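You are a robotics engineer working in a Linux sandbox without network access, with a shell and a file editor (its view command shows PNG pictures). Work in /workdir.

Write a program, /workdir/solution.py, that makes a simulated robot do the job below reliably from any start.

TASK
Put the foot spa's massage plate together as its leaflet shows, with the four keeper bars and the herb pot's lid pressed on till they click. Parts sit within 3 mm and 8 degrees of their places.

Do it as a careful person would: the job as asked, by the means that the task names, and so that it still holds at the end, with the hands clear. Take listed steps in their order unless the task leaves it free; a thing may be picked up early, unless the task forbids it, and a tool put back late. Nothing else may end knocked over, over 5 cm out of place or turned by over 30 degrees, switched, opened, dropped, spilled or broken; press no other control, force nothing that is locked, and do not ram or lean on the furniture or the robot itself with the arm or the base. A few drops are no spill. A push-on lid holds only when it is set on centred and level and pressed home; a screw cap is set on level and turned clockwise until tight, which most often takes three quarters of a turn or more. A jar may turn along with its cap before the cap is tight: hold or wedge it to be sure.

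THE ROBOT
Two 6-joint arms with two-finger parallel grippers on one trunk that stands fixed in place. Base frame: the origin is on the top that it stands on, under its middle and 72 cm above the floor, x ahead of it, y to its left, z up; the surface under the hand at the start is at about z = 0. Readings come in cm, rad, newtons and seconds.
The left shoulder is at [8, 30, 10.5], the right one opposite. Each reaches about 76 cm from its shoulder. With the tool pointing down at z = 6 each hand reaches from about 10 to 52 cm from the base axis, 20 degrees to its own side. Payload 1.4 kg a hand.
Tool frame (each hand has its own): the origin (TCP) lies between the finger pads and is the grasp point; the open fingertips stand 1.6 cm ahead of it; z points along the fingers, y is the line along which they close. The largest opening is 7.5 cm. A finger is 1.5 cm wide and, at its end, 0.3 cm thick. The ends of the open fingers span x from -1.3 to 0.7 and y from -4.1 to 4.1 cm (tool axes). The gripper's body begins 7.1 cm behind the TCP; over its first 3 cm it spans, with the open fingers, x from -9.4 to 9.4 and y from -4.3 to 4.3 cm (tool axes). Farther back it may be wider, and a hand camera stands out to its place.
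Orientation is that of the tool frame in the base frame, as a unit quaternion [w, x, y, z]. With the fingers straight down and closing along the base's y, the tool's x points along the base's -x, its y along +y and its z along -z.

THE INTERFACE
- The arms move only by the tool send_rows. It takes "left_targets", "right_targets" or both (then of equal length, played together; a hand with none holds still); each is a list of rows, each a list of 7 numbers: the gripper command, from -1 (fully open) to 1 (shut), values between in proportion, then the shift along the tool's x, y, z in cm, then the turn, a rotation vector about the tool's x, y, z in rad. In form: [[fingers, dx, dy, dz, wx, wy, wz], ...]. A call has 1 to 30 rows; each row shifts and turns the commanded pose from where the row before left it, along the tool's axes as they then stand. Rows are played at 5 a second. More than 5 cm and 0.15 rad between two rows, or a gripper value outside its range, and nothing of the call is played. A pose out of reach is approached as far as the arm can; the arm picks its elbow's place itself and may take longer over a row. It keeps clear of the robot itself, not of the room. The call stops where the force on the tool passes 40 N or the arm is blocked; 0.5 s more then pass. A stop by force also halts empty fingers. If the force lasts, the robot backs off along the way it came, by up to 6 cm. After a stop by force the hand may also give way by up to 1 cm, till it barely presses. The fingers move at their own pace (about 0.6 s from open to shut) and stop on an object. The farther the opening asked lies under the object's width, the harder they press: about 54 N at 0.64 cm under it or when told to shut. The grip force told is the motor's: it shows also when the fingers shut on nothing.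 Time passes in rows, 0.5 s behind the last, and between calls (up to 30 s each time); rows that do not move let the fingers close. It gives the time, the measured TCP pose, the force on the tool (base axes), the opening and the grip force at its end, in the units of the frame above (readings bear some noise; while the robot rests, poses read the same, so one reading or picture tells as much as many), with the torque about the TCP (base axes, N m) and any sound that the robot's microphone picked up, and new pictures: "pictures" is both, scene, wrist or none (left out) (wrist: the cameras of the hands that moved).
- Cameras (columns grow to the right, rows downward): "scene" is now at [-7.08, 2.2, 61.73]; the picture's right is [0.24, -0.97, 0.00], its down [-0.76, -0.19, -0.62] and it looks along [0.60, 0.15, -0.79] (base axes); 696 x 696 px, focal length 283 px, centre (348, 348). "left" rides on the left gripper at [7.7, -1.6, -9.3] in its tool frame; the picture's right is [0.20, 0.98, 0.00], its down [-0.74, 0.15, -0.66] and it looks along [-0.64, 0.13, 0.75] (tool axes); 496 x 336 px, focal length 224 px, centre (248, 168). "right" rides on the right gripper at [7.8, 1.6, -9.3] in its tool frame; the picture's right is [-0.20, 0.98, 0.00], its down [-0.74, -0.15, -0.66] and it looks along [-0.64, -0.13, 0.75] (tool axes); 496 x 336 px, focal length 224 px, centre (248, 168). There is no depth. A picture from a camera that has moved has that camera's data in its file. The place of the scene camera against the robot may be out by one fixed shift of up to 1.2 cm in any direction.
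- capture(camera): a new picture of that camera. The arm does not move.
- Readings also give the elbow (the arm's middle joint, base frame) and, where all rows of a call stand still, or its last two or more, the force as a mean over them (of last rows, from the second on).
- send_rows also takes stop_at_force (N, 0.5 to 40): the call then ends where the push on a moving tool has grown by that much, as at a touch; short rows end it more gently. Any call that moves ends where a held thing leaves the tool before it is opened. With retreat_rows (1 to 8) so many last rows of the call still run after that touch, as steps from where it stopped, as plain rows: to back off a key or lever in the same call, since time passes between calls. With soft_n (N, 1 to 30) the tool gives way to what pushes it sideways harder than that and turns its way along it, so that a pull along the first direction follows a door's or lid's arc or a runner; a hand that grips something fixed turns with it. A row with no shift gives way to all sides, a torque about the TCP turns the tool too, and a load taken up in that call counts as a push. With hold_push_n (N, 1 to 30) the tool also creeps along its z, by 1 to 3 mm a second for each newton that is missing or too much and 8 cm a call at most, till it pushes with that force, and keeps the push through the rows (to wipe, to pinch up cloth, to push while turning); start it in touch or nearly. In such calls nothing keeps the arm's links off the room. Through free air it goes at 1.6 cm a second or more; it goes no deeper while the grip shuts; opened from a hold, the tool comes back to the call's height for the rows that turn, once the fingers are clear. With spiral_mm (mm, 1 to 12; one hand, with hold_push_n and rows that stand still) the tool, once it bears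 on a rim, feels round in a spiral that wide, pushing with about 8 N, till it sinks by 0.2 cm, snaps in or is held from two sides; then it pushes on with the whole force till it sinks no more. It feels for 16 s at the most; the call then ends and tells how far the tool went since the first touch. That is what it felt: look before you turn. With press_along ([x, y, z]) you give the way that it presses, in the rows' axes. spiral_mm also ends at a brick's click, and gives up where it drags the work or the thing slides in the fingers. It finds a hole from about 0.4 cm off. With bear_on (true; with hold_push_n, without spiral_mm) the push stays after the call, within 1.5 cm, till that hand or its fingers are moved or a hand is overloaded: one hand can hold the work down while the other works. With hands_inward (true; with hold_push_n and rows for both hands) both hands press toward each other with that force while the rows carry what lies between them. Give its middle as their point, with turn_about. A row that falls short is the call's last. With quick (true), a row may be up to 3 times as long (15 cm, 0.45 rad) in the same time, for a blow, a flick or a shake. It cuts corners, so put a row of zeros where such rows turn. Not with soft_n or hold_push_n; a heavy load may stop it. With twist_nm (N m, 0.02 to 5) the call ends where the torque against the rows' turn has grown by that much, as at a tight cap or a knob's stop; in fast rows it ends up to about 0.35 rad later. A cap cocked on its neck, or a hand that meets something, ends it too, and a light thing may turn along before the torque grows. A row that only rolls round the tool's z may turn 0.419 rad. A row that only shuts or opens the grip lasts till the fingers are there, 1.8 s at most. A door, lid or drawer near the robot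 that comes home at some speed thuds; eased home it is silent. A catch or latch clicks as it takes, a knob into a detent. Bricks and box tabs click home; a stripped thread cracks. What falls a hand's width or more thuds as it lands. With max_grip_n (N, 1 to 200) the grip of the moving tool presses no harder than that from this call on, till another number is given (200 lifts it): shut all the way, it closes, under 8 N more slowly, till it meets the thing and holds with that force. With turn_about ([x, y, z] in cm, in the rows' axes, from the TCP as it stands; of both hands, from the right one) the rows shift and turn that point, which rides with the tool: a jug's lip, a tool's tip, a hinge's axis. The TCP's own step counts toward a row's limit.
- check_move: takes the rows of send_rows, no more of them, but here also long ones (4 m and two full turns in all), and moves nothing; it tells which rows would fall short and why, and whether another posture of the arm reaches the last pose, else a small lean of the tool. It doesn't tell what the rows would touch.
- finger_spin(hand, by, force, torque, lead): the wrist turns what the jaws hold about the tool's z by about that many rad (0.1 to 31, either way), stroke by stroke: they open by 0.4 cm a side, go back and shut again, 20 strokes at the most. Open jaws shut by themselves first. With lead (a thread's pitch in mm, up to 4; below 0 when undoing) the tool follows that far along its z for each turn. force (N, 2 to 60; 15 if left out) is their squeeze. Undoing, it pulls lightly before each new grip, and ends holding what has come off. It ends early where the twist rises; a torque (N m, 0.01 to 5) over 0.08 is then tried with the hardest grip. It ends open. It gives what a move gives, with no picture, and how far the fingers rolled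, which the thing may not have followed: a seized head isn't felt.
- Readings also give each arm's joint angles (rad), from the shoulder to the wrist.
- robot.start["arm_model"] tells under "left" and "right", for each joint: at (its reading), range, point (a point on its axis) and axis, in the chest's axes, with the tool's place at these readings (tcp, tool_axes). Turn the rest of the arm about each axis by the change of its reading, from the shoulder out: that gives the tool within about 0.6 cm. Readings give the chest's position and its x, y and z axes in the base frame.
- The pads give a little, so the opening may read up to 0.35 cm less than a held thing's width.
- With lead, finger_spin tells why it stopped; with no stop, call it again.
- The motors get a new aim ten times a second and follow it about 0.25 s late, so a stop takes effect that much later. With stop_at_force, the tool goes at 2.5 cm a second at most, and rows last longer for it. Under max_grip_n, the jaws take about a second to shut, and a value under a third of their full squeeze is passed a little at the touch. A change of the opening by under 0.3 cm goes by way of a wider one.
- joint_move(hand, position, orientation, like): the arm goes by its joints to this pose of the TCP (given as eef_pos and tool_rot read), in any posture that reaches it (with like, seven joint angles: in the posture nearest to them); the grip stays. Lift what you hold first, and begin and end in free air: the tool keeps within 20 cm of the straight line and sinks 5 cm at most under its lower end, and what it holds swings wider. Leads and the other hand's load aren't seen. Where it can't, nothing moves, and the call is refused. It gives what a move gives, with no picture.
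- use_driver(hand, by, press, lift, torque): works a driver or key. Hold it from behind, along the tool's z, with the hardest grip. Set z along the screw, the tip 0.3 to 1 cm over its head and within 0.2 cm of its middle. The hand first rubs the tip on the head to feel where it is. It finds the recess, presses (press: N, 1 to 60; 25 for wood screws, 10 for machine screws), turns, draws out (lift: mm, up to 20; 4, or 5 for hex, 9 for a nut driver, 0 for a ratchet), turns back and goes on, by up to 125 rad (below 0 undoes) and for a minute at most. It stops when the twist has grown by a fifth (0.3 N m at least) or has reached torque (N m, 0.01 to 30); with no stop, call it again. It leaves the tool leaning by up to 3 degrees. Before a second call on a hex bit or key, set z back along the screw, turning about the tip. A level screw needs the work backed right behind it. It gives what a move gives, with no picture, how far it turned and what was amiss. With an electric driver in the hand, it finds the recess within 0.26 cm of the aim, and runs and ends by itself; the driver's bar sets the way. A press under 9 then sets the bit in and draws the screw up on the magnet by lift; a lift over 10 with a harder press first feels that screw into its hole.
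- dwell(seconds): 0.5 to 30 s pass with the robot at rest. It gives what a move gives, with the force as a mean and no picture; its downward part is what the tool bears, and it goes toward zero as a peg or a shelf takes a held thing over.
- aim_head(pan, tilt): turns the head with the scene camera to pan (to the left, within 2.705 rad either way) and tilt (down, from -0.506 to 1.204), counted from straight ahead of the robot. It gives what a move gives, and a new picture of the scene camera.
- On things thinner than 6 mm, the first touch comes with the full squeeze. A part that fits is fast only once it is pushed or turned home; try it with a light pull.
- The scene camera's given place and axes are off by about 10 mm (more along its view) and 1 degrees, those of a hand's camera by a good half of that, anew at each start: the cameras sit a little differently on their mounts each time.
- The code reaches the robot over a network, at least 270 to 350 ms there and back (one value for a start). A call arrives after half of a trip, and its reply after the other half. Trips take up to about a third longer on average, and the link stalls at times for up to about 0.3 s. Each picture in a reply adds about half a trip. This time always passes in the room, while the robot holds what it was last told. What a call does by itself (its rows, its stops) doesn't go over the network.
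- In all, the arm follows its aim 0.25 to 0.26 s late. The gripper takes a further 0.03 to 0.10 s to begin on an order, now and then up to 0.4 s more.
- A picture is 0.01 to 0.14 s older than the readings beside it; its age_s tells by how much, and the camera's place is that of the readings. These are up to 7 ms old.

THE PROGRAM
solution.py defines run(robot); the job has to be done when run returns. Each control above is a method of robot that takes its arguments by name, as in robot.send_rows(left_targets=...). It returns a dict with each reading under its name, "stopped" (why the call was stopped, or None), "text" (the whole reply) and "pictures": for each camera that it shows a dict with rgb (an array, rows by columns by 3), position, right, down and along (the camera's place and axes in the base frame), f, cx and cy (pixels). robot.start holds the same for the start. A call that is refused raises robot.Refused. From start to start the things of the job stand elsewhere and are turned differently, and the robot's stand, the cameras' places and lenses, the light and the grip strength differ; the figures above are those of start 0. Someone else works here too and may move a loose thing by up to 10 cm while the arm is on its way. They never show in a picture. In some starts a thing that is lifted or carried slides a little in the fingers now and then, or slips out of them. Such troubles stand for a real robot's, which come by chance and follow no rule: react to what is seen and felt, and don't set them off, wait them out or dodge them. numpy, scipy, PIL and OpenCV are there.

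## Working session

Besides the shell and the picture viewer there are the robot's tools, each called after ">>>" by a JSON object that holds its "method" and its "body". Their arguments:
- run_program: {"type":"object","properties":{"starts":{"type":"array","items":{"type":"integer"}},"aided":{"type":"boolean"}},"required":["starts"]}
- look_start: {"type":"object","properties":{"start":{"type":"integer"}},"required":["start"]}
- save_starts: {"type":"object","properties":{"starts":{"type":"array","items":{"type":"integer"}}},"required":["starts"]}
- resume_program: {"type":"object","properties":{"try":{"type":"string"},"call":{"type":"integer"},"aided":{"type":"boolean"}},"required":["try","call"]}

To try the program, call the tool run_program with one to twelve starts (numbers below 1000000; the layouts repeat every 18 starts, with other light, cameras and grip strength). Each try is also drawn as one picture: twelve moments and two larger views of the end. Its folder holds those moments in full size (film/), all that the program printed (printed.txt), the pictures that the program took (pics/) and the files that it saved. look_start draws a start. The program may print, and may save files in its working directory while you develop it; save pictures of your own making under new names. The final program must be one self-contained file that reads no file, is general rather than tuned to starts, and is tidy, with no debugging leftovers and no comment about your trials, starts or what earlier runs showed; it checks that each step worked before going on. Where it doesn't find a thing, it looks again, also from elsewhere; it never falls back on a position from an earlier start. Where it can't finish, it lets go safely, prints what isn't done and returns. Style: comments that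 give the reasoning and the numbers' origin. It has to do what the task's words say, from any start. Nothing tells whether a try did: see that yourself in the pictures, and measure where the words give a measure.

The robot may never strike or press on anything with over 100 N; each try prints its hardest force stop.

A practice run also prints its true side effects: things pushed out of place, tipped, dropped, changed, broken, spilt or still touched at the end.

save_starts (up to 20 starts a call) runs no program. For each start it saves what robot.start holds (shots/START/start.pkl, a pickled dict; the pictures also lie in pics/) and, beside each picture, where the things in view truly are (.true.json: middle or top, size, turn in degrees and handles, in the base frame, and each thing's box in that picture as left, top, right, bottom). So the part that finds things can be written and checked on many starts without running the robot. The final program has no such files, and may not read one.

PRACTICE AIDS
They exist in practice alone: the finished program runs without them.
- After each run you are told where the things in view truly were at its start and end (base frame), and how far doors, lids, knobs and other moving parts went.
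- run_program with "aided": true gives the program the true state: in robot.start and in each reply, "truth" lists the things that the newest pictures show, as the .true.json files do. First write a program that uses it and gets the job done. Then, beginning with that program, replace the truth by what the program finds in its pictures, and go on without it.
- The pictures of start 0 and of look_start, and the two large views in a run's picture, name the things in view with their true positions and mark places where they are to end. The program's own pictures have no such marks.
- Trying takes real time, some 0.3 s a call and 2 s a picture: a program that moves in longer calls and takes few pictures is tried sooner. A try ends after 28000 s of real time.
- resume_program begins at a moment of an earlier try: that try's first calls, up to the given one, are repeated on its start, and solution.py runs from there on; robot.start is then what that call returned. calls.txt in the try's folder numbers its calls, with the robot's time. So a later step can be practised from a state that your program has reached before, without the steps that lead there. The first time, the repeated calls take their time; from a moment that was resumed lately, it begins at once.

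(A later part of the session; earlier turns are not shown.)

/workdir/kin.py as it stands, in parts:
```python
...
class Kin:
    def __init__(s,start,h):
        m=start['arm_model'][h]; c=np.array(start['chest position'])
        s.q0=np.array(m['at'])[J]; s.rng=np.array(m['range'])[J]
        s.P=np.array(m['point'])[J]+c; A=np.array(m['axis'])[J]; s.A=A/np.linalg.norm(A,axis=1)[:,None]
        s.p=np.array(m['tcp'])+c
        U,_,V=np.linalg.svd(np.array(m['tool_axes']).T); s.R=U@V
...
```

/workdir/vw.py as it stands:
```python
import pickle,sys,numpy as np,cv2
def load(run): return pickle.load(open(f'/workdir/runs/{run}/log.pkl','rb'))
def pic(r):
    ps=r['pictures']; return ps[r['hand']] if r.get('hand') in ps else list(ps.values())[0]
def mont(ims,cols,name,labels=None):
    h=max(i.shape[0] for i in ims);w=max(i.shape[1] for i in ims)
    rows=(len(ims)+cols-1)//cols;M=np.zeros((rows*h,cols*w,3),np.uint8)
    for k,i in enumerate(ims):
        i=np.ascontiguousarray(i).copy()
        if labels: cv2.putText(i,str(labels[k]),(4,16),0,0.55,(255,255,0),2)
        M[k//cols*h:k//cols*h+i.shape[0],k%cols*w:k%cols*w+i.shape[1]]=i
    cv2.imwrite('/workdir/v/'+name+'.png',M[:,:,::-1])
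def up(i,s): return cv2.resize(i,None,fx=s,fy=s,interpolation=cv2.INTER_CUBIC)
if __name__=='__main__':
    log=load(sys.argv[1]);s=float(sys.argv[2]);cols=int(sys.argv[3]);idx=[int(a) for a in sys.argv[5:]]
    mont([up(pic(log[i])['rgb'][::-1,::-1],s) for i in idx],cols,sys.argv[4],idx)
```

```bash
cd /workdir; head -72 runs/005_start3/printed.txt | cut -c1-150
```

```text
0  cmd [36. 22. 12.] err [ 0.02  0.12 -0.21] rot [-0.34  0.57 -0.57] None [ 2.9 -0.5  1.2] w 7.47 1.6 [] 
1 post cmd [44. -1.  7.] err [-0.29  0.32  0.  ] rot [ 0.17  0.34 -0.6 ] None [ 1.7 -1.4  1.7] w 7.47 4.7 [] 
2 post cmd [42.  -4.   6.5] err [ 0.83 -0.29  0.05] rot [-1.06 -2.07  0.7 ] None [ 3.2 -1.9  1.9] w 7.47 6.4 [] 
3 post cmd [41. -3.  7.] err [-0.04  0.17 -0.28] rot [0.27 0.83 0.95] None [ 4.1 -4.4  2. ] w 7.47 8.8 [] 
4 post cmd [41. -3.  7.] err [-0.12  0.2  -0.41] rot [0.14 0.91 0.83] None [ 2.9 -3.6  0.8] w 7.47 11.3 [] 
5  cmd [36.  5.  9.] err [ 0.4   0.2  -0.25] rot [ 0.4  -0.54 -0.54] None [ 4.  -3.2  1.1] w 7.47 14.2 [] 
6 pum cmd [31.2 10.9  6.5] err [-0.01  0.1  -0.06] rot [ 0.57  0.57 -1.03] None [ 2.7 -1.1 -0.5] w 7.47 16.7 [] 
7 pum cmd [31.2 10.9  6.5] err [-0.06  0.02 -0.08] rot [ 0.21 -0.09  0.95] None [-0.1  0.2 -0.4] w 7.47 19.4 [] 
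8 pum cmd [31.2 10.9  6.5] err [ 0.    0.16 -0.07] rot [0.57 0.41 0.97] None [ 2.4 -2.2  0.8] w 7.47 22.0 [] 
9 pum cmd [31.2 10.9  6.5] err [-0.08  0.2  -0.14] rot [ 0.32  0.13 -0.95] None [ 2.9 -2.3 -0.6] w 7.47 27.1 [] 
10  cmd [31.2 10.9  6.5] err [0.1  0.01 0.  ] rot [-0.23 -0.57  1.15] None [-2.   2.9 -0.4] w 7.47 29.8 [] 
11 pum cmd [31.2 10.9  3. ] err [0.04 0.11 0.25] rot [ 0.11 -0.11  0.57] None [-1.4  0.8  0.9] w 7.47 31.3 [] 
12 pumgrip cmd [31.2 10.9  3. ] err [0.03 0.02 0.15] rot [-0.11 -0.23  0.46] None [-0.6  0.1  2.1] w 3.98 35.9 [] 
13 pumheld cmd [31.2 10.9 10. ] err [ 0.16 -0.15 -0.2 ] rot [-0.23 -0.34  0.23] None [ 0.3  0.5 -1.5] w 3.98 37.7 [] 
14 show cmd [37.  3. 13.] err [-0.07  0.06 -0.51] rot [0.52 1.57 0.68] None [ 0.4 -0.2  1.7] w 3.98 41.8 [] 
15  cmd [ 36. -20.  13.] err [-0.26  0.   -0.07] rot [ 0.38  0.48 -0.82] None [3.1 2.2 0.4] w 7.51 44.8 [] 
16 under cmd [40.  -3.  17.5] err [-0.17 -0.35  0.01] rot [-0.93  0.21 -0.93] None [-4.  -1.8 -1.9] w 7.51 47.4 [] 
UNREACHABLE under [41. -1. 19.] 1 2 [ 0.57  0.74  0.55  1.53  0.99 -1.2 ]
17 under cmd [38.  -8.  17.5] err [ 0.3  -0.23  0.08] rot [-0.58 -0.21 -0.64] None [2.9 0.6 1.4] w 7.51 49.1 [] 
18  cmd [31.2 10.9 10. ] err [ 0.02 -0.2  -0.08] rot [-0.57 -0.57 -0.57] None [-3.3  1.7 -1.7] w 3.98 53.2 [] 
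19  cmd [31.2 10.9  3.1] err [-0.1   0.01  0.23] rot [-0.11  0.23 -0.23] None [-0.6 -0.4  1.5] w 3.98 54.9 [] 
20  cmd [31.2 10.9  3.1] err [-0.01  0.03  0.2 ] rot [-0.23  0.11 -0.11] None [-1.5 -0.1  0. ] w 7.46 57.0 [] 
21  cmd [31.2 10.9  9. ] err [ 0.04 -0.08 -0.33] rot [-0.34  0.   -0.34] None [ 0.3  1.6 -1.3] w 7.46 58.5 [] 
22 bar cmd [25.5 15.5  6. ] err [-0.24  0.07 -0.11] rot [-0.01  0.32  0.84] None [0.3 0.2 0.4] w 7.46 62.1 [] 
23 bar cmd [25.5 15.5  2.7] err [-0.24  0.22  0.15] rot [0.15 0.49 0.75] None [-1.6  1.1 -0.6] w 5.98 63.8 [] 
24 bargrip cmd [25.5 15.5  2.7] err [-0.17  0.14  0.03] rot [-0.09  0.24  0.43] None [ 0.8 -1.5  0.3] w 1.13 67.4 [] 
25 barheld cmd [25.5 15.5 10. ] err [ 0.15  0.06 -0.38] rot [-0.48 -0.17  0.59] None [-0.8  0.5 -1.5] w 1.13 69.2 [] 
26 barheld cmd [30. 12. 13.] err [-0.25 -0.02  0.02] rot [ 0.    0.72 -1.07] None [-2.2  1.4 -1.5] w 1.13 73.0 [] 
27 show cmd [37.  3. 13.] err [ 0.07  0.12 -0.5 ] rot [0.26 1.93 0.54] None [-0.9 -0.5  1.8] w 1.13 76.9 [] 
28 under cmd [40.  -3.  17.5] err [-0.07  0.25  0.37] rot [ 0.74 -0.47  0.62] None [-3.5 -1.4 -2.6] w 7.51 78.6 [] 
29 under cmd [38.  -8.  17.5] err [-0.06 -0.35 -0.08] rot [-0.86  0.19 -0.6 ] None [4.3 0.3 1.9] w 7.51 80.2 [] 
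30  cmd [30. 12. 13.] err [ 0.   -0.01  0.02] rot [-0.59 -0.42 -0.82] None [-2.6  1.4 -1.7] w 1.13 84.1 [] 
31  cmd [25.5 15.5 10. ] err [-0.17 -0.24 -0.14] rot [-0.41  0.4   1.  ] None [ 2.3 -2.3  0.8] w 1.13 87.6 [] 
32  cmd [25.5 15.5  2.8] err [-0.2  -0.03 -0.09] rot [-0.09  0.73  0.68] None [ 0.9 -0.6  1.1] w 1.13 89.2 [] 
33  cmd [25.5 15.5  2.8] err [-0.52 -0.05 -0.09] rot [-0.43  1.37  0.68] None [-3.  -2.7  5.1] w 7.45 91.5 [] 
34  cmd [25.5 15.5  9. ] err [ 0.08 -0.23 -0.55] rot [-0.57  0.23  0.59] None [-0.1  0.6 -1.2] w 7.52 93.2 [] 
35  cmd [30. 22. 13.] err [ 0.09  0.02 -0.16] rot [-0.23 -0.34 -0.57] None [-1.7  0.5 -1.7] w 7.52 96.7 [] 
36  cmd [ 25. -15.  12.] err [0.17 0.16 0.09] rot [0.55 0.19 0.67] None [1.8 2.2 0. ] w 7.51 99.1 [] 
37 lid cmd [ 12.1 -10.4   6. ] err [-0.12 -0.03  0.12] rot [-0.26  0.38  0.37] None [-0.6  0.8  1.6] w 7.51 101.3 [] 
38 lid cmd [ 12.1 -10.4   2. ] err [-0.03  0.03  0.24] rot [-0.1   0.35  0.05] None [-0.9 -0.2  1. ] w 7.51 103.0 [] 
39 lidgrip cmd [ 12.1 -10.4   2. ] err [-0.03  0.08  0.16] rot [-0.1   0.35  0.21] None [-0.2 -2.5  0.3] w 3.86 107.8 [] 
40 lidheld cmd [ 14.  -10.4  10. ] err [ 0.04  0.37 -0.28] rot [ 0.22  0.29 -0.36] None [-0.9  0.8 -0.6] w 3.86 109.7 [] 
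41  cmd [ 28.  -10.4  13. ] err [-0.14  0.    0.03] rot [ 0.52 -0.42  0.39] None [-2.3 -2.4 -1.8] w 3.86 112.0 [] 
42 show cmd [37. -3. 13.] err [ 0.09 -0.26 -0.42] rot [-0.88  0.6  -0.63] None [-0.4 -0.1  1.3] w 3.86 115.4 [] 
43  cmd [36. 20. 13.] err [ 0.08 -0.13 -0.05] rot [-0.27 -0.24  1.02] None [-3.7  1.7 -1.7] w 7.52 118.5 [] 
44 under cmd [40.   3.  17.5] err [ 0.03  0.2  -0.01] rot [0.88 0.11 0.88] None [0.4 0.8 0.6] w 7.52 120.9 [] 
45 under cmd [38.   8.  17.5] err [ 0.05  0.15 -0.22] rot [1.03 0.59 0.8 ] None [ 3.3 -1.3  1.7] w 7.52 122.5 [] 
46 show cmd [37. -3. 13.] err [-0.14  0.05 -0.23] rot [-0.75  0.33  1.05] None [-0.7 -2.6  1.2] w 3.86 124.8 [] 
47 cap side
48  cmd [ 28.  -10.4  13. ] err [0.23 0.07 0.11] rot [-0.01 -0.98 -0.59] None [-2.8 -2.1 -1.8] w 3.86 128.9 [] 
49  cmd [ 27.  -10.4   3. ] err [-0.12 -0.27  0.29] rot [-0.5  -0.3   0.24] None [0.1 0.1 0.6] w 3.86 130.8 [] 
50  cmd [ 27.  -10.4   3. ] err [-0.12 -0.23  0.16] rot [-0.24 -0.33  0.24] None [-0.2 -1.8  0.8] w 7.47 132.9 [] 
51  cmd [ 27.  -10.4  10. ] err [ 0.1  -0.15 -0.17] rot [-0.21 -0.44  0.24] None [ 0.4 -0.8 -1.8] w 7.47 134.6 [] 
52  cmd [36. 20. 13.] err [ 0.08 -0.26 -0.12] rot [-0.68 -0.27 -0.93] None [-0.3 -1.   2.1] w 7.52 137.0 [] 
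53  cmd [28.  8.  9.] err [0.21 0.18 0.12] rot [-0.25 -0.82 -0.84] None [0.2 0.3 1.3] w 7.52 139.9 [] 
54 finger cmd [28.  8.  9.] err [0.2  0.16 0.1 ] rot [-0.22 -0.73 -0.49] None [-0.9 -0.6  0.4] w 7.52 142.1 [] 
55 finger cmd [28.  8.  9.] err [0.2  0.2  0.09] rot [-0.1  -0.74 -0.38] None [ 1.  -0.1  0. ] w 5.64 144.7 [] 
56 finger cmd [28.  8.  9.] err [0.18 0.21 0.08] rot [-0.1  -0.62 -0.38] None [ 0.1 -0.6  0.2] w 3.75 147.6 [] 
57 finger cmd [28.  8.  9.] err [0.16 0.2  0.07] rot [-0.11 -0.61 -0.49] None [ 1.  -0.9  1.9] w 1.93 150.2 [] 
58 finger cmd [28.  8.  9.] err [0.2  0.21 0.05] rot [-0.1  -0.62 -0.38] None [0.8 0.  0. ] w 0.02 153.0 [] 
59  cmd [30. 22. 13.] err [-0.05  0.11 -0.02] rot [0.8  0.23 0.92] None [ 3.  -1.4  1.3] w 0.02 155.2 [] 
60  cmd [28. -8.  9.] err [0.02 0.13 0.11] rot [ 0.48 -0.25  0.91] None [-2.9 -2.  -0.1] w 7.47 157.4 [] 
61 finger cmd [28. -8.  9.] err [0.   0.12 0.11] rot [ 0.57 -0.27  0.56] None [-1.5 -1.6 -0.3] w 7.47 159.5 [] 
62 finger cmd [28. -8.  9.] err [-0.05  0.14  0.12] rot [ 0.33 -0.15  0.45] None [-1.8 -2.  -1. ] w 5.68 162.9 [] 
63 finger cmd [28. -8.  9.] err [-0.12  0.04  0.08] rot [0.19 0.05 0.1 ] None [-0.1  0.6  0.4] w 3.83 166.7 [] 
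64 finger cmd [28. -8.  9.] err [-0.08  0.07  0.12] rot [ 0.19 -0.06  0.11] None [0.1 0.1 0.2] w 1.94 169.9 [] 
65 finger cmd [28. -8.  9.] err [-0.06  0.07  0.14] rot [ 0.19 -0.06  0.11] None [0.3 0.4 0.4] w 0.0 173.2 [] 
66  cmd [ 45. -12.   9.] err [-0.13  0.01 -0.06] rot [-0.57  0.36 -0.65] None [-1.7 -0.9  0.5] w 0.0 175.6 [] 
67 step cmd [ 45.15 -12.     9.  ] err [-0.14 -0.02 -0.13] rot [-0.49  0.33 -0.4 ] None [-4.3 -1.3 -0.1] w 0.0 176.7 [] 
68 step cmd [ 45.3 -12.    9. ] err [-0.15 -0.01 -0.13] rot [-0.49  0.22 -0.41] None [-3.6 -1.5 -1.2] w 0.0 177.7 [] 
69 step cmd [ 45.45 -12.     9.  ] err [-0.01 -0.06  0.03] rot [-0.24 -0.23 -0.52] None [-3.6 -1.4 -1.1] w 0.0 178.8 [] 
70 step cmd [ 45.6 -12.    9. ] err [0.02 0.02 0.1 ] rot [-0.12 -0.36 -0.51] None [-3.7 -1.9 -1.4] w 0.0 179.9 [] 
```

```bash
cd /workdir; python3 - <<'E'
from vw import *
log=load('005_start3')
def crop(i,x,y,h=50,s=3.7):
    a=pic(log[i])['rgb'][::-1,::-1]; a=np.pad(a,((h,h),(h,h),(0,0)));return up(a[y:y+2*h,x:x+2*h],s)
mont([pic(log[i])['rgb'][::-1,::-1] for i in [1,2,3,4,6,8,12,16,17,24,26,28,39,44,47]],3,'a',[1,2,3,4,6,8,12,16,17,24,26,28,39,44,47])
E
```

```text
(no output)
```

View /workdir/v/a.png

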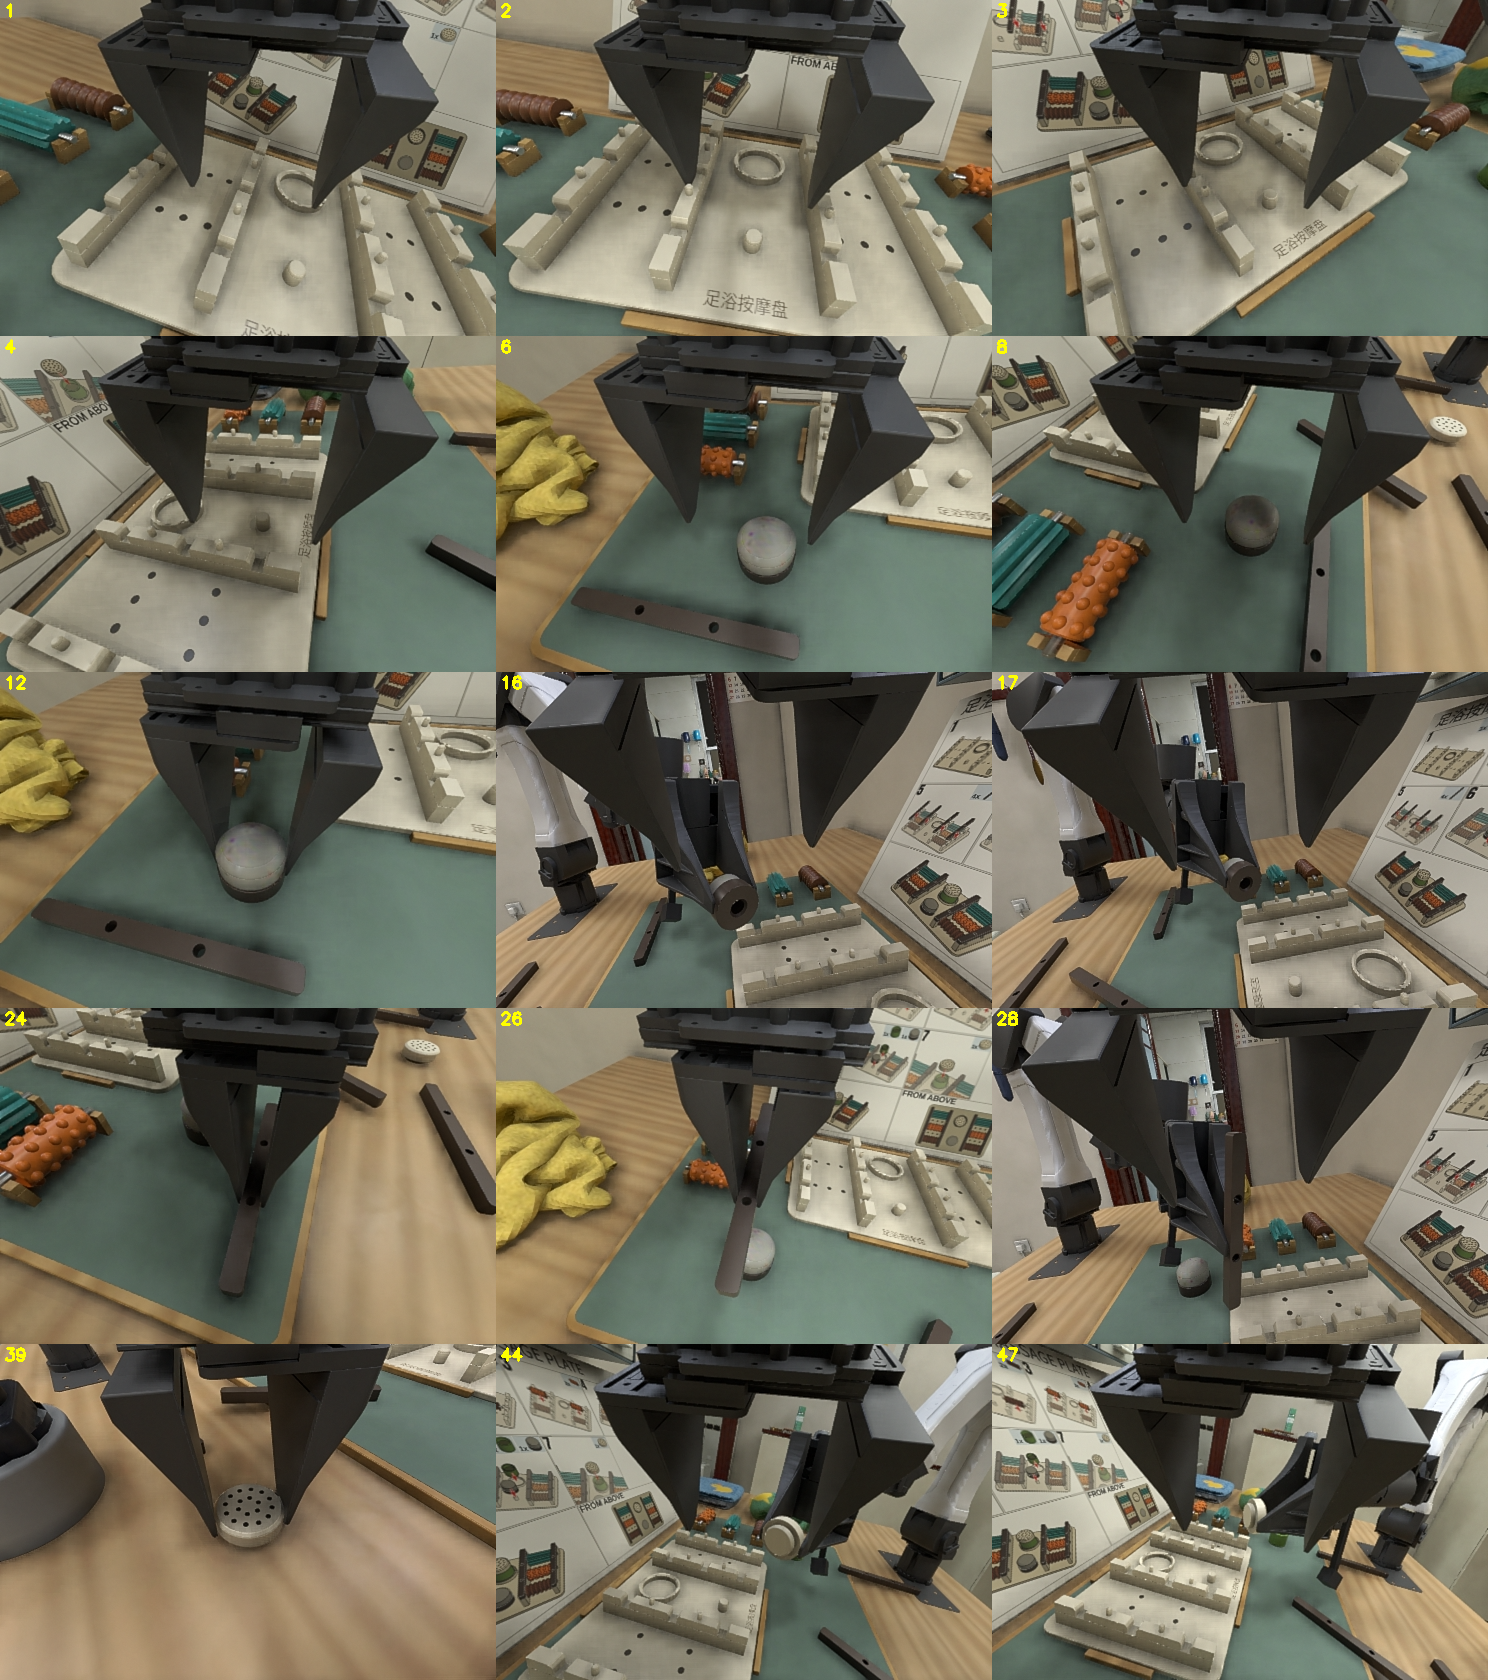

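```bash
cd /workdir; python3 - <<'E'
from vw import *
log=load('005_start3')
def crop(i,x,y,h=40,s=4.6):
    a=pic(log[i])['rgb'][::-1,::-1]; a=np.pad(a,((h,h),(h,h),(0,0)));a=(255*(a/255.)**0.65).astype(np.uint8);return up(a[y:y+2*h,x:x+2*h],s)
mont([crop(16,238,228),crop(17,250,208),crop(6,270,212),crop(12,250,190,48,3.83),crop(1,294,272,20,9.2),crop(2,257,240,20,9.2),crop(3,278,197,20,9.2),crop(2,263,165),crop(28,240,220,50,3.68),crop(44,285,192),crop(47,262,168),crop(39,250,172)],4,'a')
E
```

```text
(no output)
```

View /workdir/v/a.png

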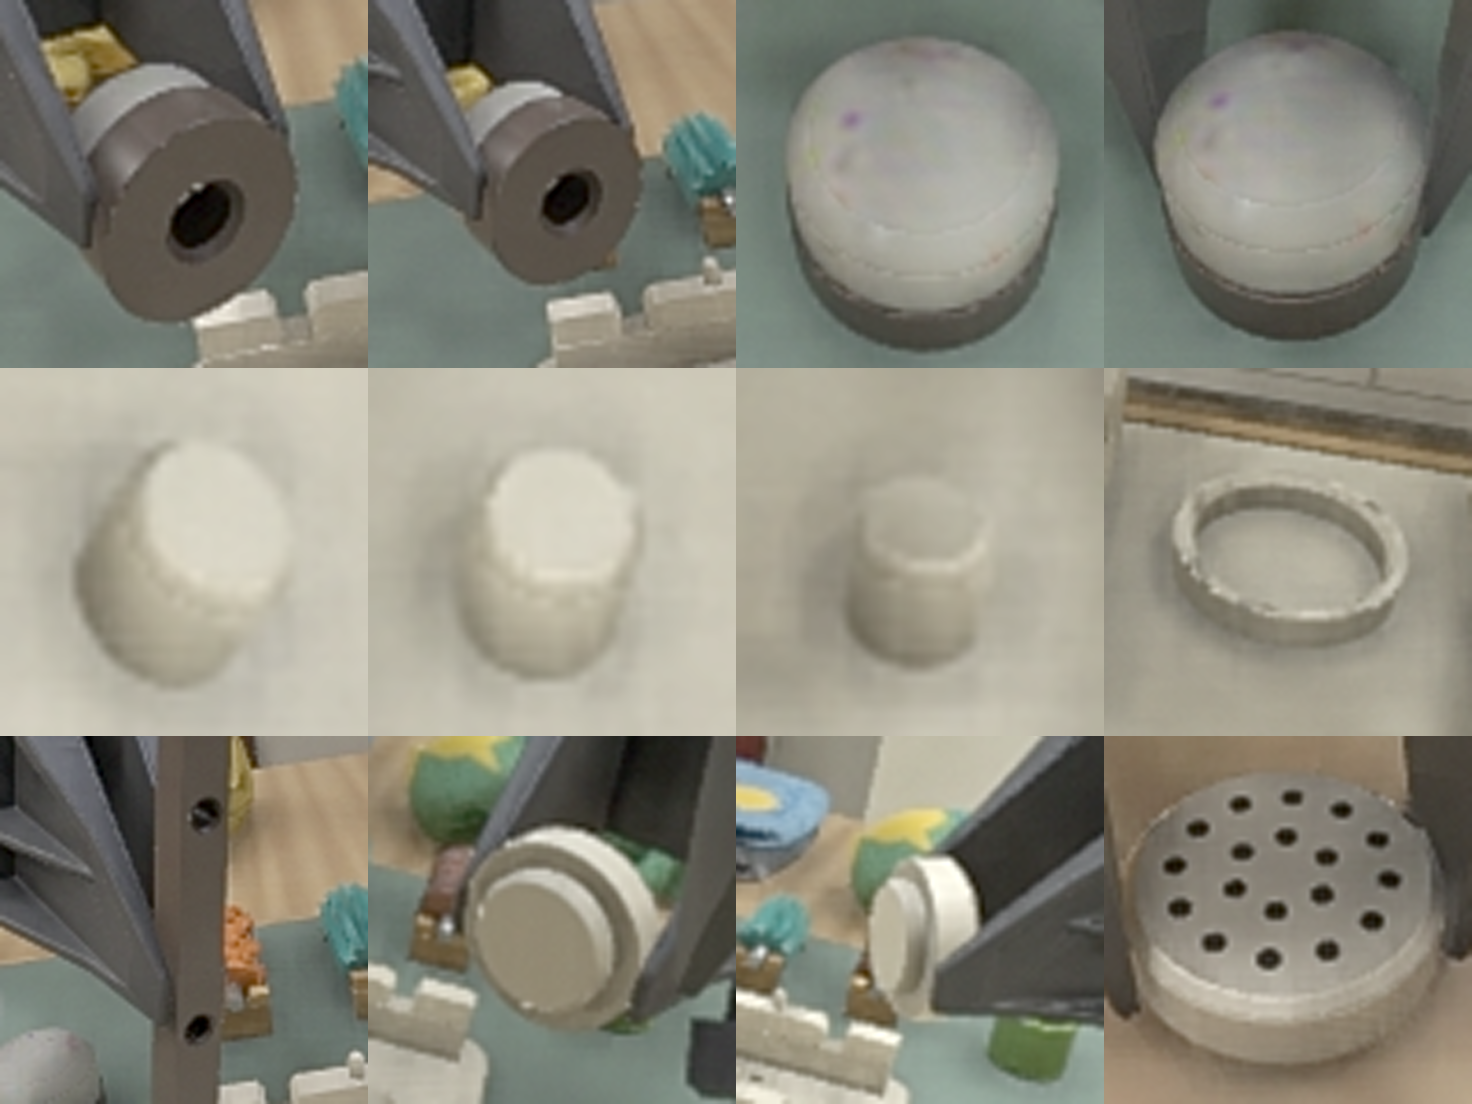

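```bash
mkdir -p /workdir/src; cd /workdir; cat > src/a_geo.py <<'E'
import itertools

import cv2
import numpy as np
from scipy.spatial import ConvexHull
from scipy.spatial.transform import Rotation

# --------------------------------------------------------------------------------------
# Poses: 4 x 4 matrices, lengths in cm.
# --------------------------------------------------------------------------------------

EX, EY, EZ = np.eye(3)
DEG = np.pi / 180
inv = np.linalg.inv
norm = np.linalg.norm


def unit(v):
    return v / (norm(v, axis=-1, keepdims=True) + 1e-12)


def rot(vector):
    return cv2.Rodrigues(np.asarray(vector, float))[0]


def rotvec(R):
    return Rotation.from_matrix(R).as_rotvec()


def pose(p=(0, 0, 0), R=np.eye(3)):
    T = np.eye(4)
    T[:3, :3], T[:3, 3] = R, p
    return T


def apply(T, points):
    return np.asarray(points, float) @ T[:3, :3].T + T[:3, 3]


def shifted(T, shift):
    return pose(T[:3, 3] + shift, T[:3, :3])


def nudged(T, twist):
    """T shifted by twist[:3] and turned about its own origin by twist[3:] (outer axes)."""
    return pose(T[:3, 3] + twist[:3], rot(twist[3:]) @ T[:3, :3])


def twist_between(A, B):
    """The twist that nudges A to B."""
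    return np.r_[B[:3, 3] - A[:3, 3], rotvec(B[:3, :3] @ A[:3, :3].T)]


def turn_between(a, b):
    """The least turn that takes direction a to direction b."""
    axis = np.cross(a, b)
    return rot(unit(axis) * np.arctan2(norm(axis), a @ b))


def yawed(p, yaw):
    return pose(p, rot(EZ * yaw))


def yaw_of(T):
    return np.arctan2(T[1, 0], T[0, 0])
E
cat > src/b_fit.py <<'E'
from a_geo import *
# --------------------------------------------------------------------------------------
# Model fitting: a thing's pose from the edges and dark spots that it shows in a picture.
# --------------------------------------------------------------------------------------


class Shape:
    """What a thing shows (edges, outlines of round parts, dark spots) and what it hides."""

    def __init__(self):
        self.edges = np.zeros((0, 10))   # point, direction, way to the brighter side, curve number
        self.spots = np.zeros((0, 4))    # middle, radius
        self.cones = []
        self.solids = []
        self.curves = 0

    def add_curve(self, points, along, bright):
        rows = np.zeros((len(points), 10))
        rows[:, :3], rows[:, 3:6], rows[:, 6:9], rows[:, 9] = points, along, bright, self.curves
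        self.edges = np.vstack([self.edges, rows])
        self.curves += 1

    def line(self, a, b, bright=(0, 0, 0), count=None):
        a, b = np.array(a, float), np.array(b, float)
        count = count or max(2, round(norm(b - a) / 0.35))
        self.add_curve(a + np.outer((np.arange(count) + 0.5) / count, b - a), unit(b - a), bright)

    def circle(self, middle, radius, bright=0, count=40, arc=(0, 2 * np.pi)):
        """A level circle; bright is 1 where its inside is the brighter side, -1 for its outside."""
        a = arc[0] + (np.arange(count) + 0.5) / count * (arc[1] - arc[0])
        out = np.c_[np.cos(a), np.sin(a), 0 * a]
        self.add_curve(middle + radius * out, np.cross(EZ, out), -bright * out)

    def cone(self, middle, low, high, bright=0, count=4):
        """The two outlines of an upright cone's side, between two (height, radius) pairs."""
        self.cones.append((np.array(middle, float), low, high, bright, count, self.curves))
        self.curves += 1

    def solid(self, corners):
        self.solids.append(np.unique(ConvexHull(corners).equations.round(5), axis=0))

    def box(self, xs, ys, zs):
        self.solid(list(itertools.product(xs, ys, zs)))

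    def drum(self, middle, *levels):
        """An upright round solid through (height, radius) pairs."""
        a = np.arange(20) * np.pi / 10
        self.solid([(middle[0] + r * np.cos(t), middle[1] + r * np.sin(t), z)
                    for z, r in levels for t in a])

    def edges_from(self, eye):
        """All edge samples, with the cones' outlines as they are seen from that point."""
        parts = [self.edges]
        for middle, (z0, r0), (z1, r1), bright, count, curve in self.cones:
            e, slope = eye - np.r_[middle, z0], (r1 - r0) / (z1 - z0)
            cosine = (r0 + slope * e[2]) / (norm(e[:2]) + 1e-9)
            t = (np.arange(count) + 0.5) / count
            for side in (-1, 1):
                a = np.arctan2(e[1], e[0]) + side * np.arccos(np.clip(cosine, -1, 1))
                out = np.array([np.cos(a), np.sin(a), 0])
                rows = np.zeros((count, 10))
                rows[:, :3] = np.r_[middle, 0] + np.outer(r0 + t * (r1 - r0), out) + np.outer(z0 + t * (z1 - z0), EZ)
                rows[:, 3:6], rows[:, 6:9], rows[:, 9] = unit(EZ + slope * out), -bright * out, curve
                parts.append(rows)
        return np.vstack(parts)

    def hides(self, eye, points, grow):
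        """Which points lie behind the solids, grown by that much (all in the shape's frame)."""
        if not self.solids or not len(points):
            return np.zeros(len(points), bool)
        planes = np.vstack(self.solids)
        first = np.cumsum([0] + [len(s) for s in self.solids[:-1]])
        rate = (points - eye) @ planes[:, :3].T
        rate[np.abs(rate) < 1e-9] = 1e-9
        t = (grow - planes[:, 3] - planes[:, :3] @ eye) / rate
        enter = np.maximum.reduceat(np.where(rate < 0, t, 0), first, axis=1)
        leave = np.minimum.reduceat(np.where(rate > 0, t, 1), first, axis=1)
        return (enter < leave).any(axis=1)


class View:
    """One picture, the camera's pose, and the things that may stand in front of others."""

    def __init__(self, picture, T=None, screens=()):
        self.rgb = picture["rgb"].astype(np.float32)
        self.smooth = cv2.GaussianBlur(self.rgb, (0, 0), 0.6)
        self.grey = self.smooth.mean(axis=2)
        self.f = picture["f"]
        self.centre = np.array([picture["cx"], picture["cy"]]) - 0.5
        axes = np.array([picture["right"], picture["down"], picture["along"]]).T
        self.told = pose(picture["position"], Rotation.from_matrix(axes).as_matrix())
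        self.T = self.told if T is None else T
        self.screens = list(screens)     # (shape, pose in the camera's frame, margin)

    def pixels(self, points):
        """Pixels of points given in the camera's frame."""
        return self.f * points[..., :2] / np.maximum(points[..., 2:], 0.1) + self.centre

    def inside(self, points, border=3):
        uv = self.pixels(points)
        size = np.array(self.rgb.shape[1::-1]) - 1
        return (points[:, 2] > 2) & (uv > border).all(axis=1) & (uv < size - border).all(axis=1)

    def shows(self, shape, M, points):
        """Which of a shape's points can be seen; M is its pose in the camera's frame."""
        seen = self.inside(apply(M, points))
        for other, N, grow in [(shape, M, -0.03)] + self.screens:
            to_other = inv(N)
            seen[seen] = ~other.hides(to_other[:3, 3], apply(to_other @ M, points[seen]), grow)
        return seen

    def outline(self, shape, M):
        """The visible edge samples: rows, pixels, normals in the picture and whether those
        point to the brighter side (1) or that isn't known (0)."""
        rows = shape.edges_from(inv(M)[:3, 3])
        rows = rows[self.shows(shape, M, rows[:, :3])]
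        uv = self.pixels(apply(M, rows[:, :3]))
        along = self.pixels(apply(M, rows[:, :3] + 0.01 * rows[:, 3:6])) - uv
        normal = unit(along)[:, ::-1] * [1, -1]
        across = self.pixels(apply(M, rows[:, :3] + 0.01 * rows[:, 6:9])) - uv
        side = np.sign((across * normal).sum(axis=1))
        normal[side < 0] *= -1
        return rows, uv, normal, np.abs(side)


def sample(image, uv):
    """The picture's values between its pixels."""
    flat = uv.reshape(len(uv), -1, 2).astype(np.float32)
    values = cv2.remap(image, flat, None, cv2.INTER_CUBIC, borderMode=cv2.BORDER_REPLICATE)
    return values.reshape(uv.shape[:-1] + image.shape[2:])


def find_edges(view, uv, normal, signed, reach):
    """Across each sample, the offset in pixels of the likeliest colour step, and its strength."""
    steps = np.arange(-reach - 1, reach + 1.01, 0.5)
    along = normal[:, ::-1] * [1, -1]
    grid = (uv[:, None, None] + steps[None, :, None, None] * normal[:, None, None]
            + np.array([-1, 0, 1])[None, None, :, None] * along[:, None, None])
    profile = sample(view.smooth, grid).mean(axis=2)
    slope = profile[:, 2:] - profile[:, :-2]
    size = norm(slope, axis=2) / np.sqrt(3)
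    size[(signed[:, None] > 0) & (slope.sum(axis=2) < 0)] = 0
    left, mid, right = size[:, :-2], size[:, 1:-1], size[:, 2:]
    where = steps[2:-2] + 0.25 * (left - right) / np.minimum(left - 2 * mid + right, -1e-6)
    # Contrast counts relative to the brightness, so that edges in shadow weigh as much.
    strength = mid / (20 + profile.mean(axis=2)[:, 2:-2])
    liking = np.where((mid >= left) & (mid > right), np.sqrt(strength), 0)
    best = (liking * np.exp(-0.5 * (np.clip(where, -99, 99) / (0.6 * reach)) ** 2)).argmax(axis=1)
    each = np.arange(len(uv))
    return where[each, best], liking[each, best] ** 2


def find_spots(view, uv, radius, reach):
    """The middle of the dark spot nearest to each pixel, and how much darker than its rim it is."""
    found, depth = uv.copy(), np.zeros(len(uv))
    for i, (at, r) in enumerate(zip(uv, radius)):
        half = int(reach + 2 * r + 4)
        patch = cv2.getRectSubPix(view.grey, (2 * half + 1, 2 * half + 1), tuple(at.round()))
        log = np.log(patch + 10)
        dark = cv2.GaussianBlur(log, (0, 0), 1.1 * r + 0.6) - cv2.GaussianBlur(log, (0, 0), 0.55 * r + 0.2)
        y, x = np.mgrid[-half:half + 1, -half:half + 1]
        peaks = (dark == cv2.dilate(dark, np.ones((3, 3)))) & (np.hypot(x, y) <= reach + 0.8)
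        liking = np.where(peaks, dark * np.exp(-0.5 * (x * x + y * y) / (reach + 1) ** 2), 0)
        v, u = np.unravel_index(liking.argmax(), liking.shape)
        if liking[v, u] > 0:
            near = np.hypot(x - x[v, u], y - y[v, u]) <= 1.2 * r + 1
            mass = np.maximum(dark - 0.4 * dark[v, u], 0) * near
            found[i] = at.round() + [(mass * x).sum() / mass.sum(), (mass * y).sum() / mass.sum()]
            depth[i] = dark[v, u]
    return found, depth


def matches(view, shape, M, reach):
    """Pairs of model and picture: (model points, pixels, normals, weights, curve numbers)."""
    rows, uv, normal, signed = view.outline(shape, M)
    out = [(np.zeros((0, 3)), np.zeros((0, 2)), np.zeros((0, 2)), np.zeros(0), np.zeros(0))]
    if len(rows):
        offset, strength = find_edges(view, uv, normal, signed, reach)
        # Below 1 % of contrast a step is grain; from 5 % on it is a sure edge.
        weight = np.clip((strength - 0.01) / 0.04, 0, 1)
        out.append((rows[:, :3], uv + np.where(weight > 0, offset, 0)[:, None] * normal, normal, weight, rows[:, 9]))
    spots = shape.spots
    if len(spots):
        rim = spots[:, None, :3] + spots[:, None, 3:] * np.array([EX, -EX, EY, -EY])
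        spots = spots[view.shows(shape, M, rim.reshape(-1, 3)).reshape(-1, 4).all(axis=1)]
    if len(spots):
        points = apply(M, spots[:, :3])
        found, depth = find_spots(view, view.pixels(points), 0.85 * view.f * spots[:, 3] / points[:, 2], reach)
        # A spot's middle averages over its whole rim: it is worth about four edge samples.
        weight = 4 * np.clip((depth - 0.03) / 0.05, 0, 1)
        for normal in np.eye(2):
            out.append((spots[:, :3], found, np.tile(normal, (len(spots), 1)), weight, -np.ones(len(spots))))
    return [np.concatenate(column) for column in zip(*out)]


def misfit(view, M, points, found, normal):
    """Distances in pixels, and their rates for a twist of M in the camera's axes."""
    X = apply(M, points)
    error = ((view.pixels(X) - found) * normal).sum(axis=1)
    rate = np.c_[normal, -(normal * X[:, :2]).sum(axis=1) / X[:, 2]] * (view.f / X[:, 2:])
    return error, np.c_[rate, np.cross(X - M[:3, 3], rate)]


def spread(shift, turn, axes=np.eye(3)):
    """The information matrix of a pose that is known to so many cm and degrees along these axes."""
    sigma = np.r_[np.ones(3) * shift, np.ones(3) * turn * DEG]
    B = np.kron(np.eye(2), axes)
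    return B @ np.diag(sigma ** -2.0) @ B.T


class Fit:
    """A fitted pose T, the share of its visible samples that the picture bears out, and their number."""

    def __init__(self, T, share, count, information):
        self.T, self.share, self.count, self.information = T, share, count, information


def refine(view, shape, T, expected, information, reaches=(6, 4, 3, 2, 2)):
    """Moves the pose T till the shape lies on the picture's edges, held by what is expected."""
    to_camera = inv(view.T)
    B = np.kron(np.eye(2), to_camera[:3, :3])
    share, count, H = 0, 0, information
    for reach in reaches:
        points, found, normal, weight, _ = matches(view, shape, to_camera @ T, reach)
        if len(points) < 8:
            return Fit(T, 0, 0, information)
        for _ in range(3):
            error, rate = misfit(view, to_camera @ T, points, found, normal)
            rate = rate @ B
            w = weight / (1 + (error / (0.3 * reach)) ** 2) ** 2
            H = rate.T @ (w[:, None] * rate) + information
            pull = information @ twist_between(T, expected) - rate.T @ (w * error)
            T = nudged(T, np.linalg.solve(H, pull))
        count = len(points)
        share = np.mean(np.minimum(weight, 1) * (np.abs(error) < 1))
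    return Fit(T, share, count, H)


def edge_maps(view):
    """Edge strength for eight directions, softened so that a near miss still scores."""
    if not hasattr(view, "maps"):
        log = np.log(view.smooth + 20)
        gx, gy = (cv2.Sobel(log, cv2.CV_32F, *d) / 8 for d in ((1, 0), (0, 1)))
        view.maps = []
        for a in np.arange(8) * np.pi / 8:
            across = norm(gx * np.cos(a) + gy * np.sin(a), axis=2)
            along = norm(gy * np.cos(a) - gx * np.sin(a), axis=2)
            clean = np.minimum(np.maximum(across - 1.5 * along, 0), 0.08).astype(np.float32)
            view.maps.append(cv2.GaussianBlur(cv2.dilate(clean, np.ones((2, 2))), (0, 0), 1.2))
        view.maps = np.array(view.maps)
    return view.maps


def slide(view, shape, T, radius, keep=2):
    """The best (score, pose) pairs for the shape when it is slid across the picture."""
    M = inv(view.T) @ T
    rows, uv, normal, _ = view.outline(shape, M)
    if len(rows) < 8:
        return []
    maps = np.pad(edge_maps(view), ((0, 0), (radius, radius), (radius, radius)), constant_values=0.01)
    bins = np.round(np.arctan2(normal[:, 1], normal[:, 0]) * 8 / np.pi).astype(int) % 8
    score = np.zeros((2 * radius + 1,) * 2, np.float32)
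    for b, (u, v) in zip(bins, uv.round().astype(int)):
        score += maps[b, v:v + 2 * radius + 1, u:u + 2 * radius + 1]
    peaks = np.argwhere(score == cv2.dilate(score, np.ones((7, 7))))
    middle = uv.mean(axis=0) - view.centre
    out = []
    for v, u in sorted(peaks, key=lambda p: -score[tuple(p)])[:keep]:
        turn = turn_between(np.r_[middle, view.f], np.r_[middle + [u - radius, v - radius], view.f])
        out.append((score[v, u] / len(rows), view.T @ pose(R=turn) @ M))
    return out


def locate(view, shape, expected, information, guesses, radius, tries=5):
    """Slides each guess over the picture, refines the most promising ones and gives the best fit."""
    starts = sorted((s for T in guesses for s in slide(view, shape, T, radius)), key=lambda s: -s[0])
    fits = [refine(view, shape, T, expected, information) for _, T in starts[:tries]]
    return max(fits, key=lambda fit: fit.share * fit.count ** 0.25, default=Fit(expected, 0, 0, information))
E
cat > dv.py <<'E'
import sys; sys.path.insert(0,'/workdir/src'); sys.path.insert(0,'/workdir')
from b_fit import *
from vw import *
np.set_printoptions(suppress=True,linewidth=200,precision=3)
def overlay(view,items,s=2,flip=True,gamma=1.0,base=None):
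    im=up((255*(view.rgb/255)**gamma).astype(np.uint8),s) if base is None else base
    for shape,T in items:
        M=inv(view.T)@T
        pts,found,n,w,c=matches(view,shape,M,2)
        if not len(pts): continue
        e,_=misfit(view,M,pts,found,n)
        for p,ee,ww in zip(view.pixels(apply(M,pts)),e,w):
            col=(0,255,0) if abs(ee)<0.5 and ww>0.3 else (0,120,255) if abs(ee)<1 and ww>0.3 else (255,0,0)
            cv2.circle(im,tuple((((p+.5)*s-.5)*16).astype(int)),int(12*max(1,s/3)),col,-1,cv2.LINE_AA,4)
    return im[::-1,::-1] if flip else im
E
cat > cal_plate.py <<'E'
from dv import *
G=dict(Yo=11.4,Yi=4.4,w=1.0,zt=2.95,zb=0.8,Yc=7.9,d=1.8,xd=2.5,L=7.5,xs=5.0,sw=0.4,sc=0.6,zs=2.05,xpost=-4,rp=0.5,zpost=1.8,xr=4,zr=1.4,ro=2.3,ri=2.0,W=13,D=8.5,rc=1.5,xp=2.5,rpeg=0.25,z0=0)
def plate(g,names=None):
    s=Shape();globals().update(g);h=w/2
    def N(n):
        if names is not None:
            while len(names)<s.curves: names.append(n)
    for y in (-Yo,-Yi,Yi,Yo):
        for (a,b),(c,e),n in [((-L,-xs-sc),(-L,-xs-sw),5),((-xs+sc,-sc),(-xs+sw,-sw),10),((sc,xs-sc),(sw,xs-sw),10),((xs+sc,L),(xs+sw,L),5)]:
            for k in (-1,1): s.line((a,y+k*h,zt),(b,y+k*h,zt),-k*EY,n)
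            N('top')
            if a<-7: s.line((a,y-h,zt),(a,y+h,zt),EX,3)
            if b>7: s.line((b,y-h,zt),(b,y+h,zt),-EX,3)
            N('topend')
            s.solid([(x,y+k*h,z) for k in (-1,1) for x,z in [(a,zt),(b,zt),(c,zt-.2),(e,zt-.2),(c,zb),(e,zb)]])
        s.box((-L,L),(y-h,y+h),(0,zs))
        for k in (-1,1):
            s.line((-L,y+k*h,zb),(L,y+k*h,zb),k*EY,36);N('foot')
            for x in (-L,L): s.line((x,y+k*h,zb+.1),(x,y+k*h,zt-.1),count=5)
            N('corner')
            s.line((k*L,y-h,zb),(k*L,y+h,zb),k*EX,3);N('footend')
            for x in (-xs,0,xs):
                for j in (-1,1): s.line((x+j*sw,y+k*h,zs+.1),(x+j*sw,y+k*h,zt-.3),count=2)
                N('slotside')
                s.line((x-sw+.1,y+k*h,zs),(x+sw-.1,y+k*h,zs),count=2);N('slotfloor')
            s.cone((k*xp,y),(zt+.1,rpeg),(zt+.45,rpeg),count=2);N('peg')
            s.drum((k*xp,y),(zt,rpeg),(zt+.6,rpeg))
    for z,nm in ((zb,'rimtop'),(z0,'rimfoot')):
        for k in (-1,1):
            if nm=='rimtop':
                s.line((k*D,-W+1.5,z),(k*D,W-1.5,z),-k*EX,60);s.line((-D+1.5,k*W,z),(D-1.5,k*W,z),-k*EY,36)
            else:
                for j in (-1,1):
                    s.line((k*D,j*6.5,z),(k*D,j*(W-1.5),z),-k*EX,14);s.line((j*3.5,k*W,z),(j*(D-1.5),k*W,z),-k*EY,10)
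        N(nm)
        for i,(a,b) in enumerate([(1,1),(-1,1),(-1,-1),(1,-1)]): s.circle((a*(D-rc),b*(W-rc),z),rc,1,6,(i*np.pi/2,(i+1)*np.pi/2))
        N(nm+'c')
    s.solid([(a*(D-rc)+a*rc*np.cos(t),b*(W-rc)+b*rc*np.sin(t),z) for a in(-1,1) for b in (-1,1) for t in np.linspace(0,np.pi/2,5) for z in (-.1,zb)])
    s.circle((xr,0,zr),ro,1,36);N('ringo');s.circle((xr,0,zr),ri,-1,36);N('ringi');s.circle((xr,0,zb),ro,-1,36);N('ringfoot');s.circle((xr,0,zb),ri,1,36);N('ringfooti')
    for t in np.arange(12)*np.pi/6: s.solid([(xr+r*np.cos(t+u),r*np.sin(t+u),z) for r in (ri+.07,ro) for u in (0,np.pi/6) for z in (0,zr)])
    s.cone((xpost,0),(zb+.1,rp),(zpost-.25,rp),count=3);N('postside');s.circle((xpost,0,zb),rp,-1,12);N('postfoot');s.circle((xpost,0,zpost),rp-.1,1,12);N('posttop');s.drum((xpost,0),(0,rp),(zpost-.2,rp),(zpost,rp-.1))
    s.spots=np.array([(a*xd,b*(Yc+c*d),zb,.25) for a in (-1,1) for b in (-1,1) for c in (-1,0,1)])
    return s
def handmask(log,h):
    ims=np.array([pic(r)['rgb'] for r in log if r.get('pictures') and r['hand']==h and h in r['pictures'] and r[h+'_gripper_width']>7.3]).astype(float)
    m=(np.percentile(ims.max(axis=3),70,axis=0)<105).astype(np.uint8)
    m[:100]=0
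    return cv2.dilate(cv2.morphologyEx(m,cv2.MORPH_CLOSE,np.ones((31,5))),np.ones((9,9)))>0
class MV(View):
    def inside(s,p,border=3):
        ok=View.inside(s,p,border);uv=s.pixels(p).round().astype(int)
        ok[ok]=~s.mask[uv[ok,1],uv[ok,0]];return ok
if __name__=='__main__':
    S=plate(G);data=[];ims=[]
    for run,y,idx in (('004_start0',11,list(range(5,22))+[31,32]),('005_start3',-4,[1,2,3,4])):
        log=load(run);masks={h:handmask(log,h) for h in ('left','right')};E={}
        for i in idx:
            r=log[i];v=MV(pic(r));v.mask=masks[r['hand']];P=pose((45.3,y,.9))
            gs=[v.T@pose((0,0,dz),rot(EZ*a*DEG))@inv(v.T)@P for a in (-6,-3,0,3,6) for dz in (-1.5,0,1.5)]
            f=locate(v,S,P,spread(3,8),gs,45,10)
            v.T=P@inv(f.T)@v.T
            print(run,i,round(f.share,2),f.count,twist_between(v.told,v.T)*[1,1,1,57.3,57.3,57.3])
            data.append((run,i,v,P));ims.append(overlay(v,[(S,P)],1))
    pickle.dump([(a,b,v.T,v.mask,P) for a,b,v,P in data],open('cal0.pkl','wb'))
    mont(ims,4,'a',[d[1] for d in data])
E
time python3 cal_plate.py
```

```text
004_start0 5 0.61 568 [-0.188 -1.022 -1.321 -1.523 -4.76   4.   ]
004_start0 6 0.34 676 [-0.311 -0.355 -0.281 -5.524 -2.775  2.511]
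004_start0 7 0.43 557 [-0.23  -0.594 -0.214 -5.454 -1.716  2.217]
004_start0 8 0.43 666 [ 0.102 -0.445  0.077 -5.586 -0.144  2.787]
004_start0 9 0.42 747 [-0.143 -0.222 -0.49  -4.834 -2.248  2.605]
004_start0 10 0.41 703 [ 0.483 -0.183  0.452 -4.3    0.51   3.328]
004_start0 11 0.52 763 [-1.097 -0.771 -1.134 -1.942 -1.838  3.559]
004_start0 12 0.42 622 [-0.443 -0.899 -0.74  -2.225 -0.184  2.263]
004_start0 13 0.56 847 [-1.602 -0.781 -0.619 -0.936 -2.827  3.966]
004_start0 14 0.43 645 [-1.707 -0.553 -1.001 -2.719 -2.708  3.023]
004_start0 15 0.49 559 [-0.973 -1.03  -1.394 -2.946 -2.232  3.054]
004_start0 16 0.42 468 [ 0.548 -0.912 -1.288 -3.849  2.141 -1.643]
004_start0 17 0.4 246 [-0.014 -0.632 -1.222 -5.296  1.376  0.668]
004_start0 18 0.44 303 [-0.056 -0.722 -1.178 -4.394  0.644  2.252]
004_start0 19 0.59 419 [-0.799 -0.531 -0.762 -3.944  0.826  2.478]
004_start0 20 0.71 456 [-1.573 -0.913 -0.728 -3.431 -1.841  3.498]
004_start0 21 0.55 685 [-0.529 -1.546 -0.847 -2.03  -2.332  2.848]
004_start0 31 0.68 673 [-0.045  0.296  1.692 -2.351 -2.019  1.759]
004_start0 32 0.51 547 [ 0.585  1.021 -0.225  0.213 -2.867  1.939]Traceback (most recent call last):
  File "/workdir/cal_plate.py", line 56, in <module>
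    log=load(run);masks={h:handmask(log,h) for h in ('left','right')};E={}
                           ~~~~~~~~^^^^^^^
  File "/workdir/cal_plate.py", line 45, in handmask
    ims=np.array([pic(r)['rgb'] for r in log if r.get('pictures') and r['hand']==h and h in r['pictures'] and r[h+'_gripper_width']>7.3]).astype(float)
                                                                                                              ~^^^^^^^^^^^^^^^^^^^^
KeyError: 'left_gripper_width'

real	0m37.763s
user	1m10.047s
sys	0m0.975s
```

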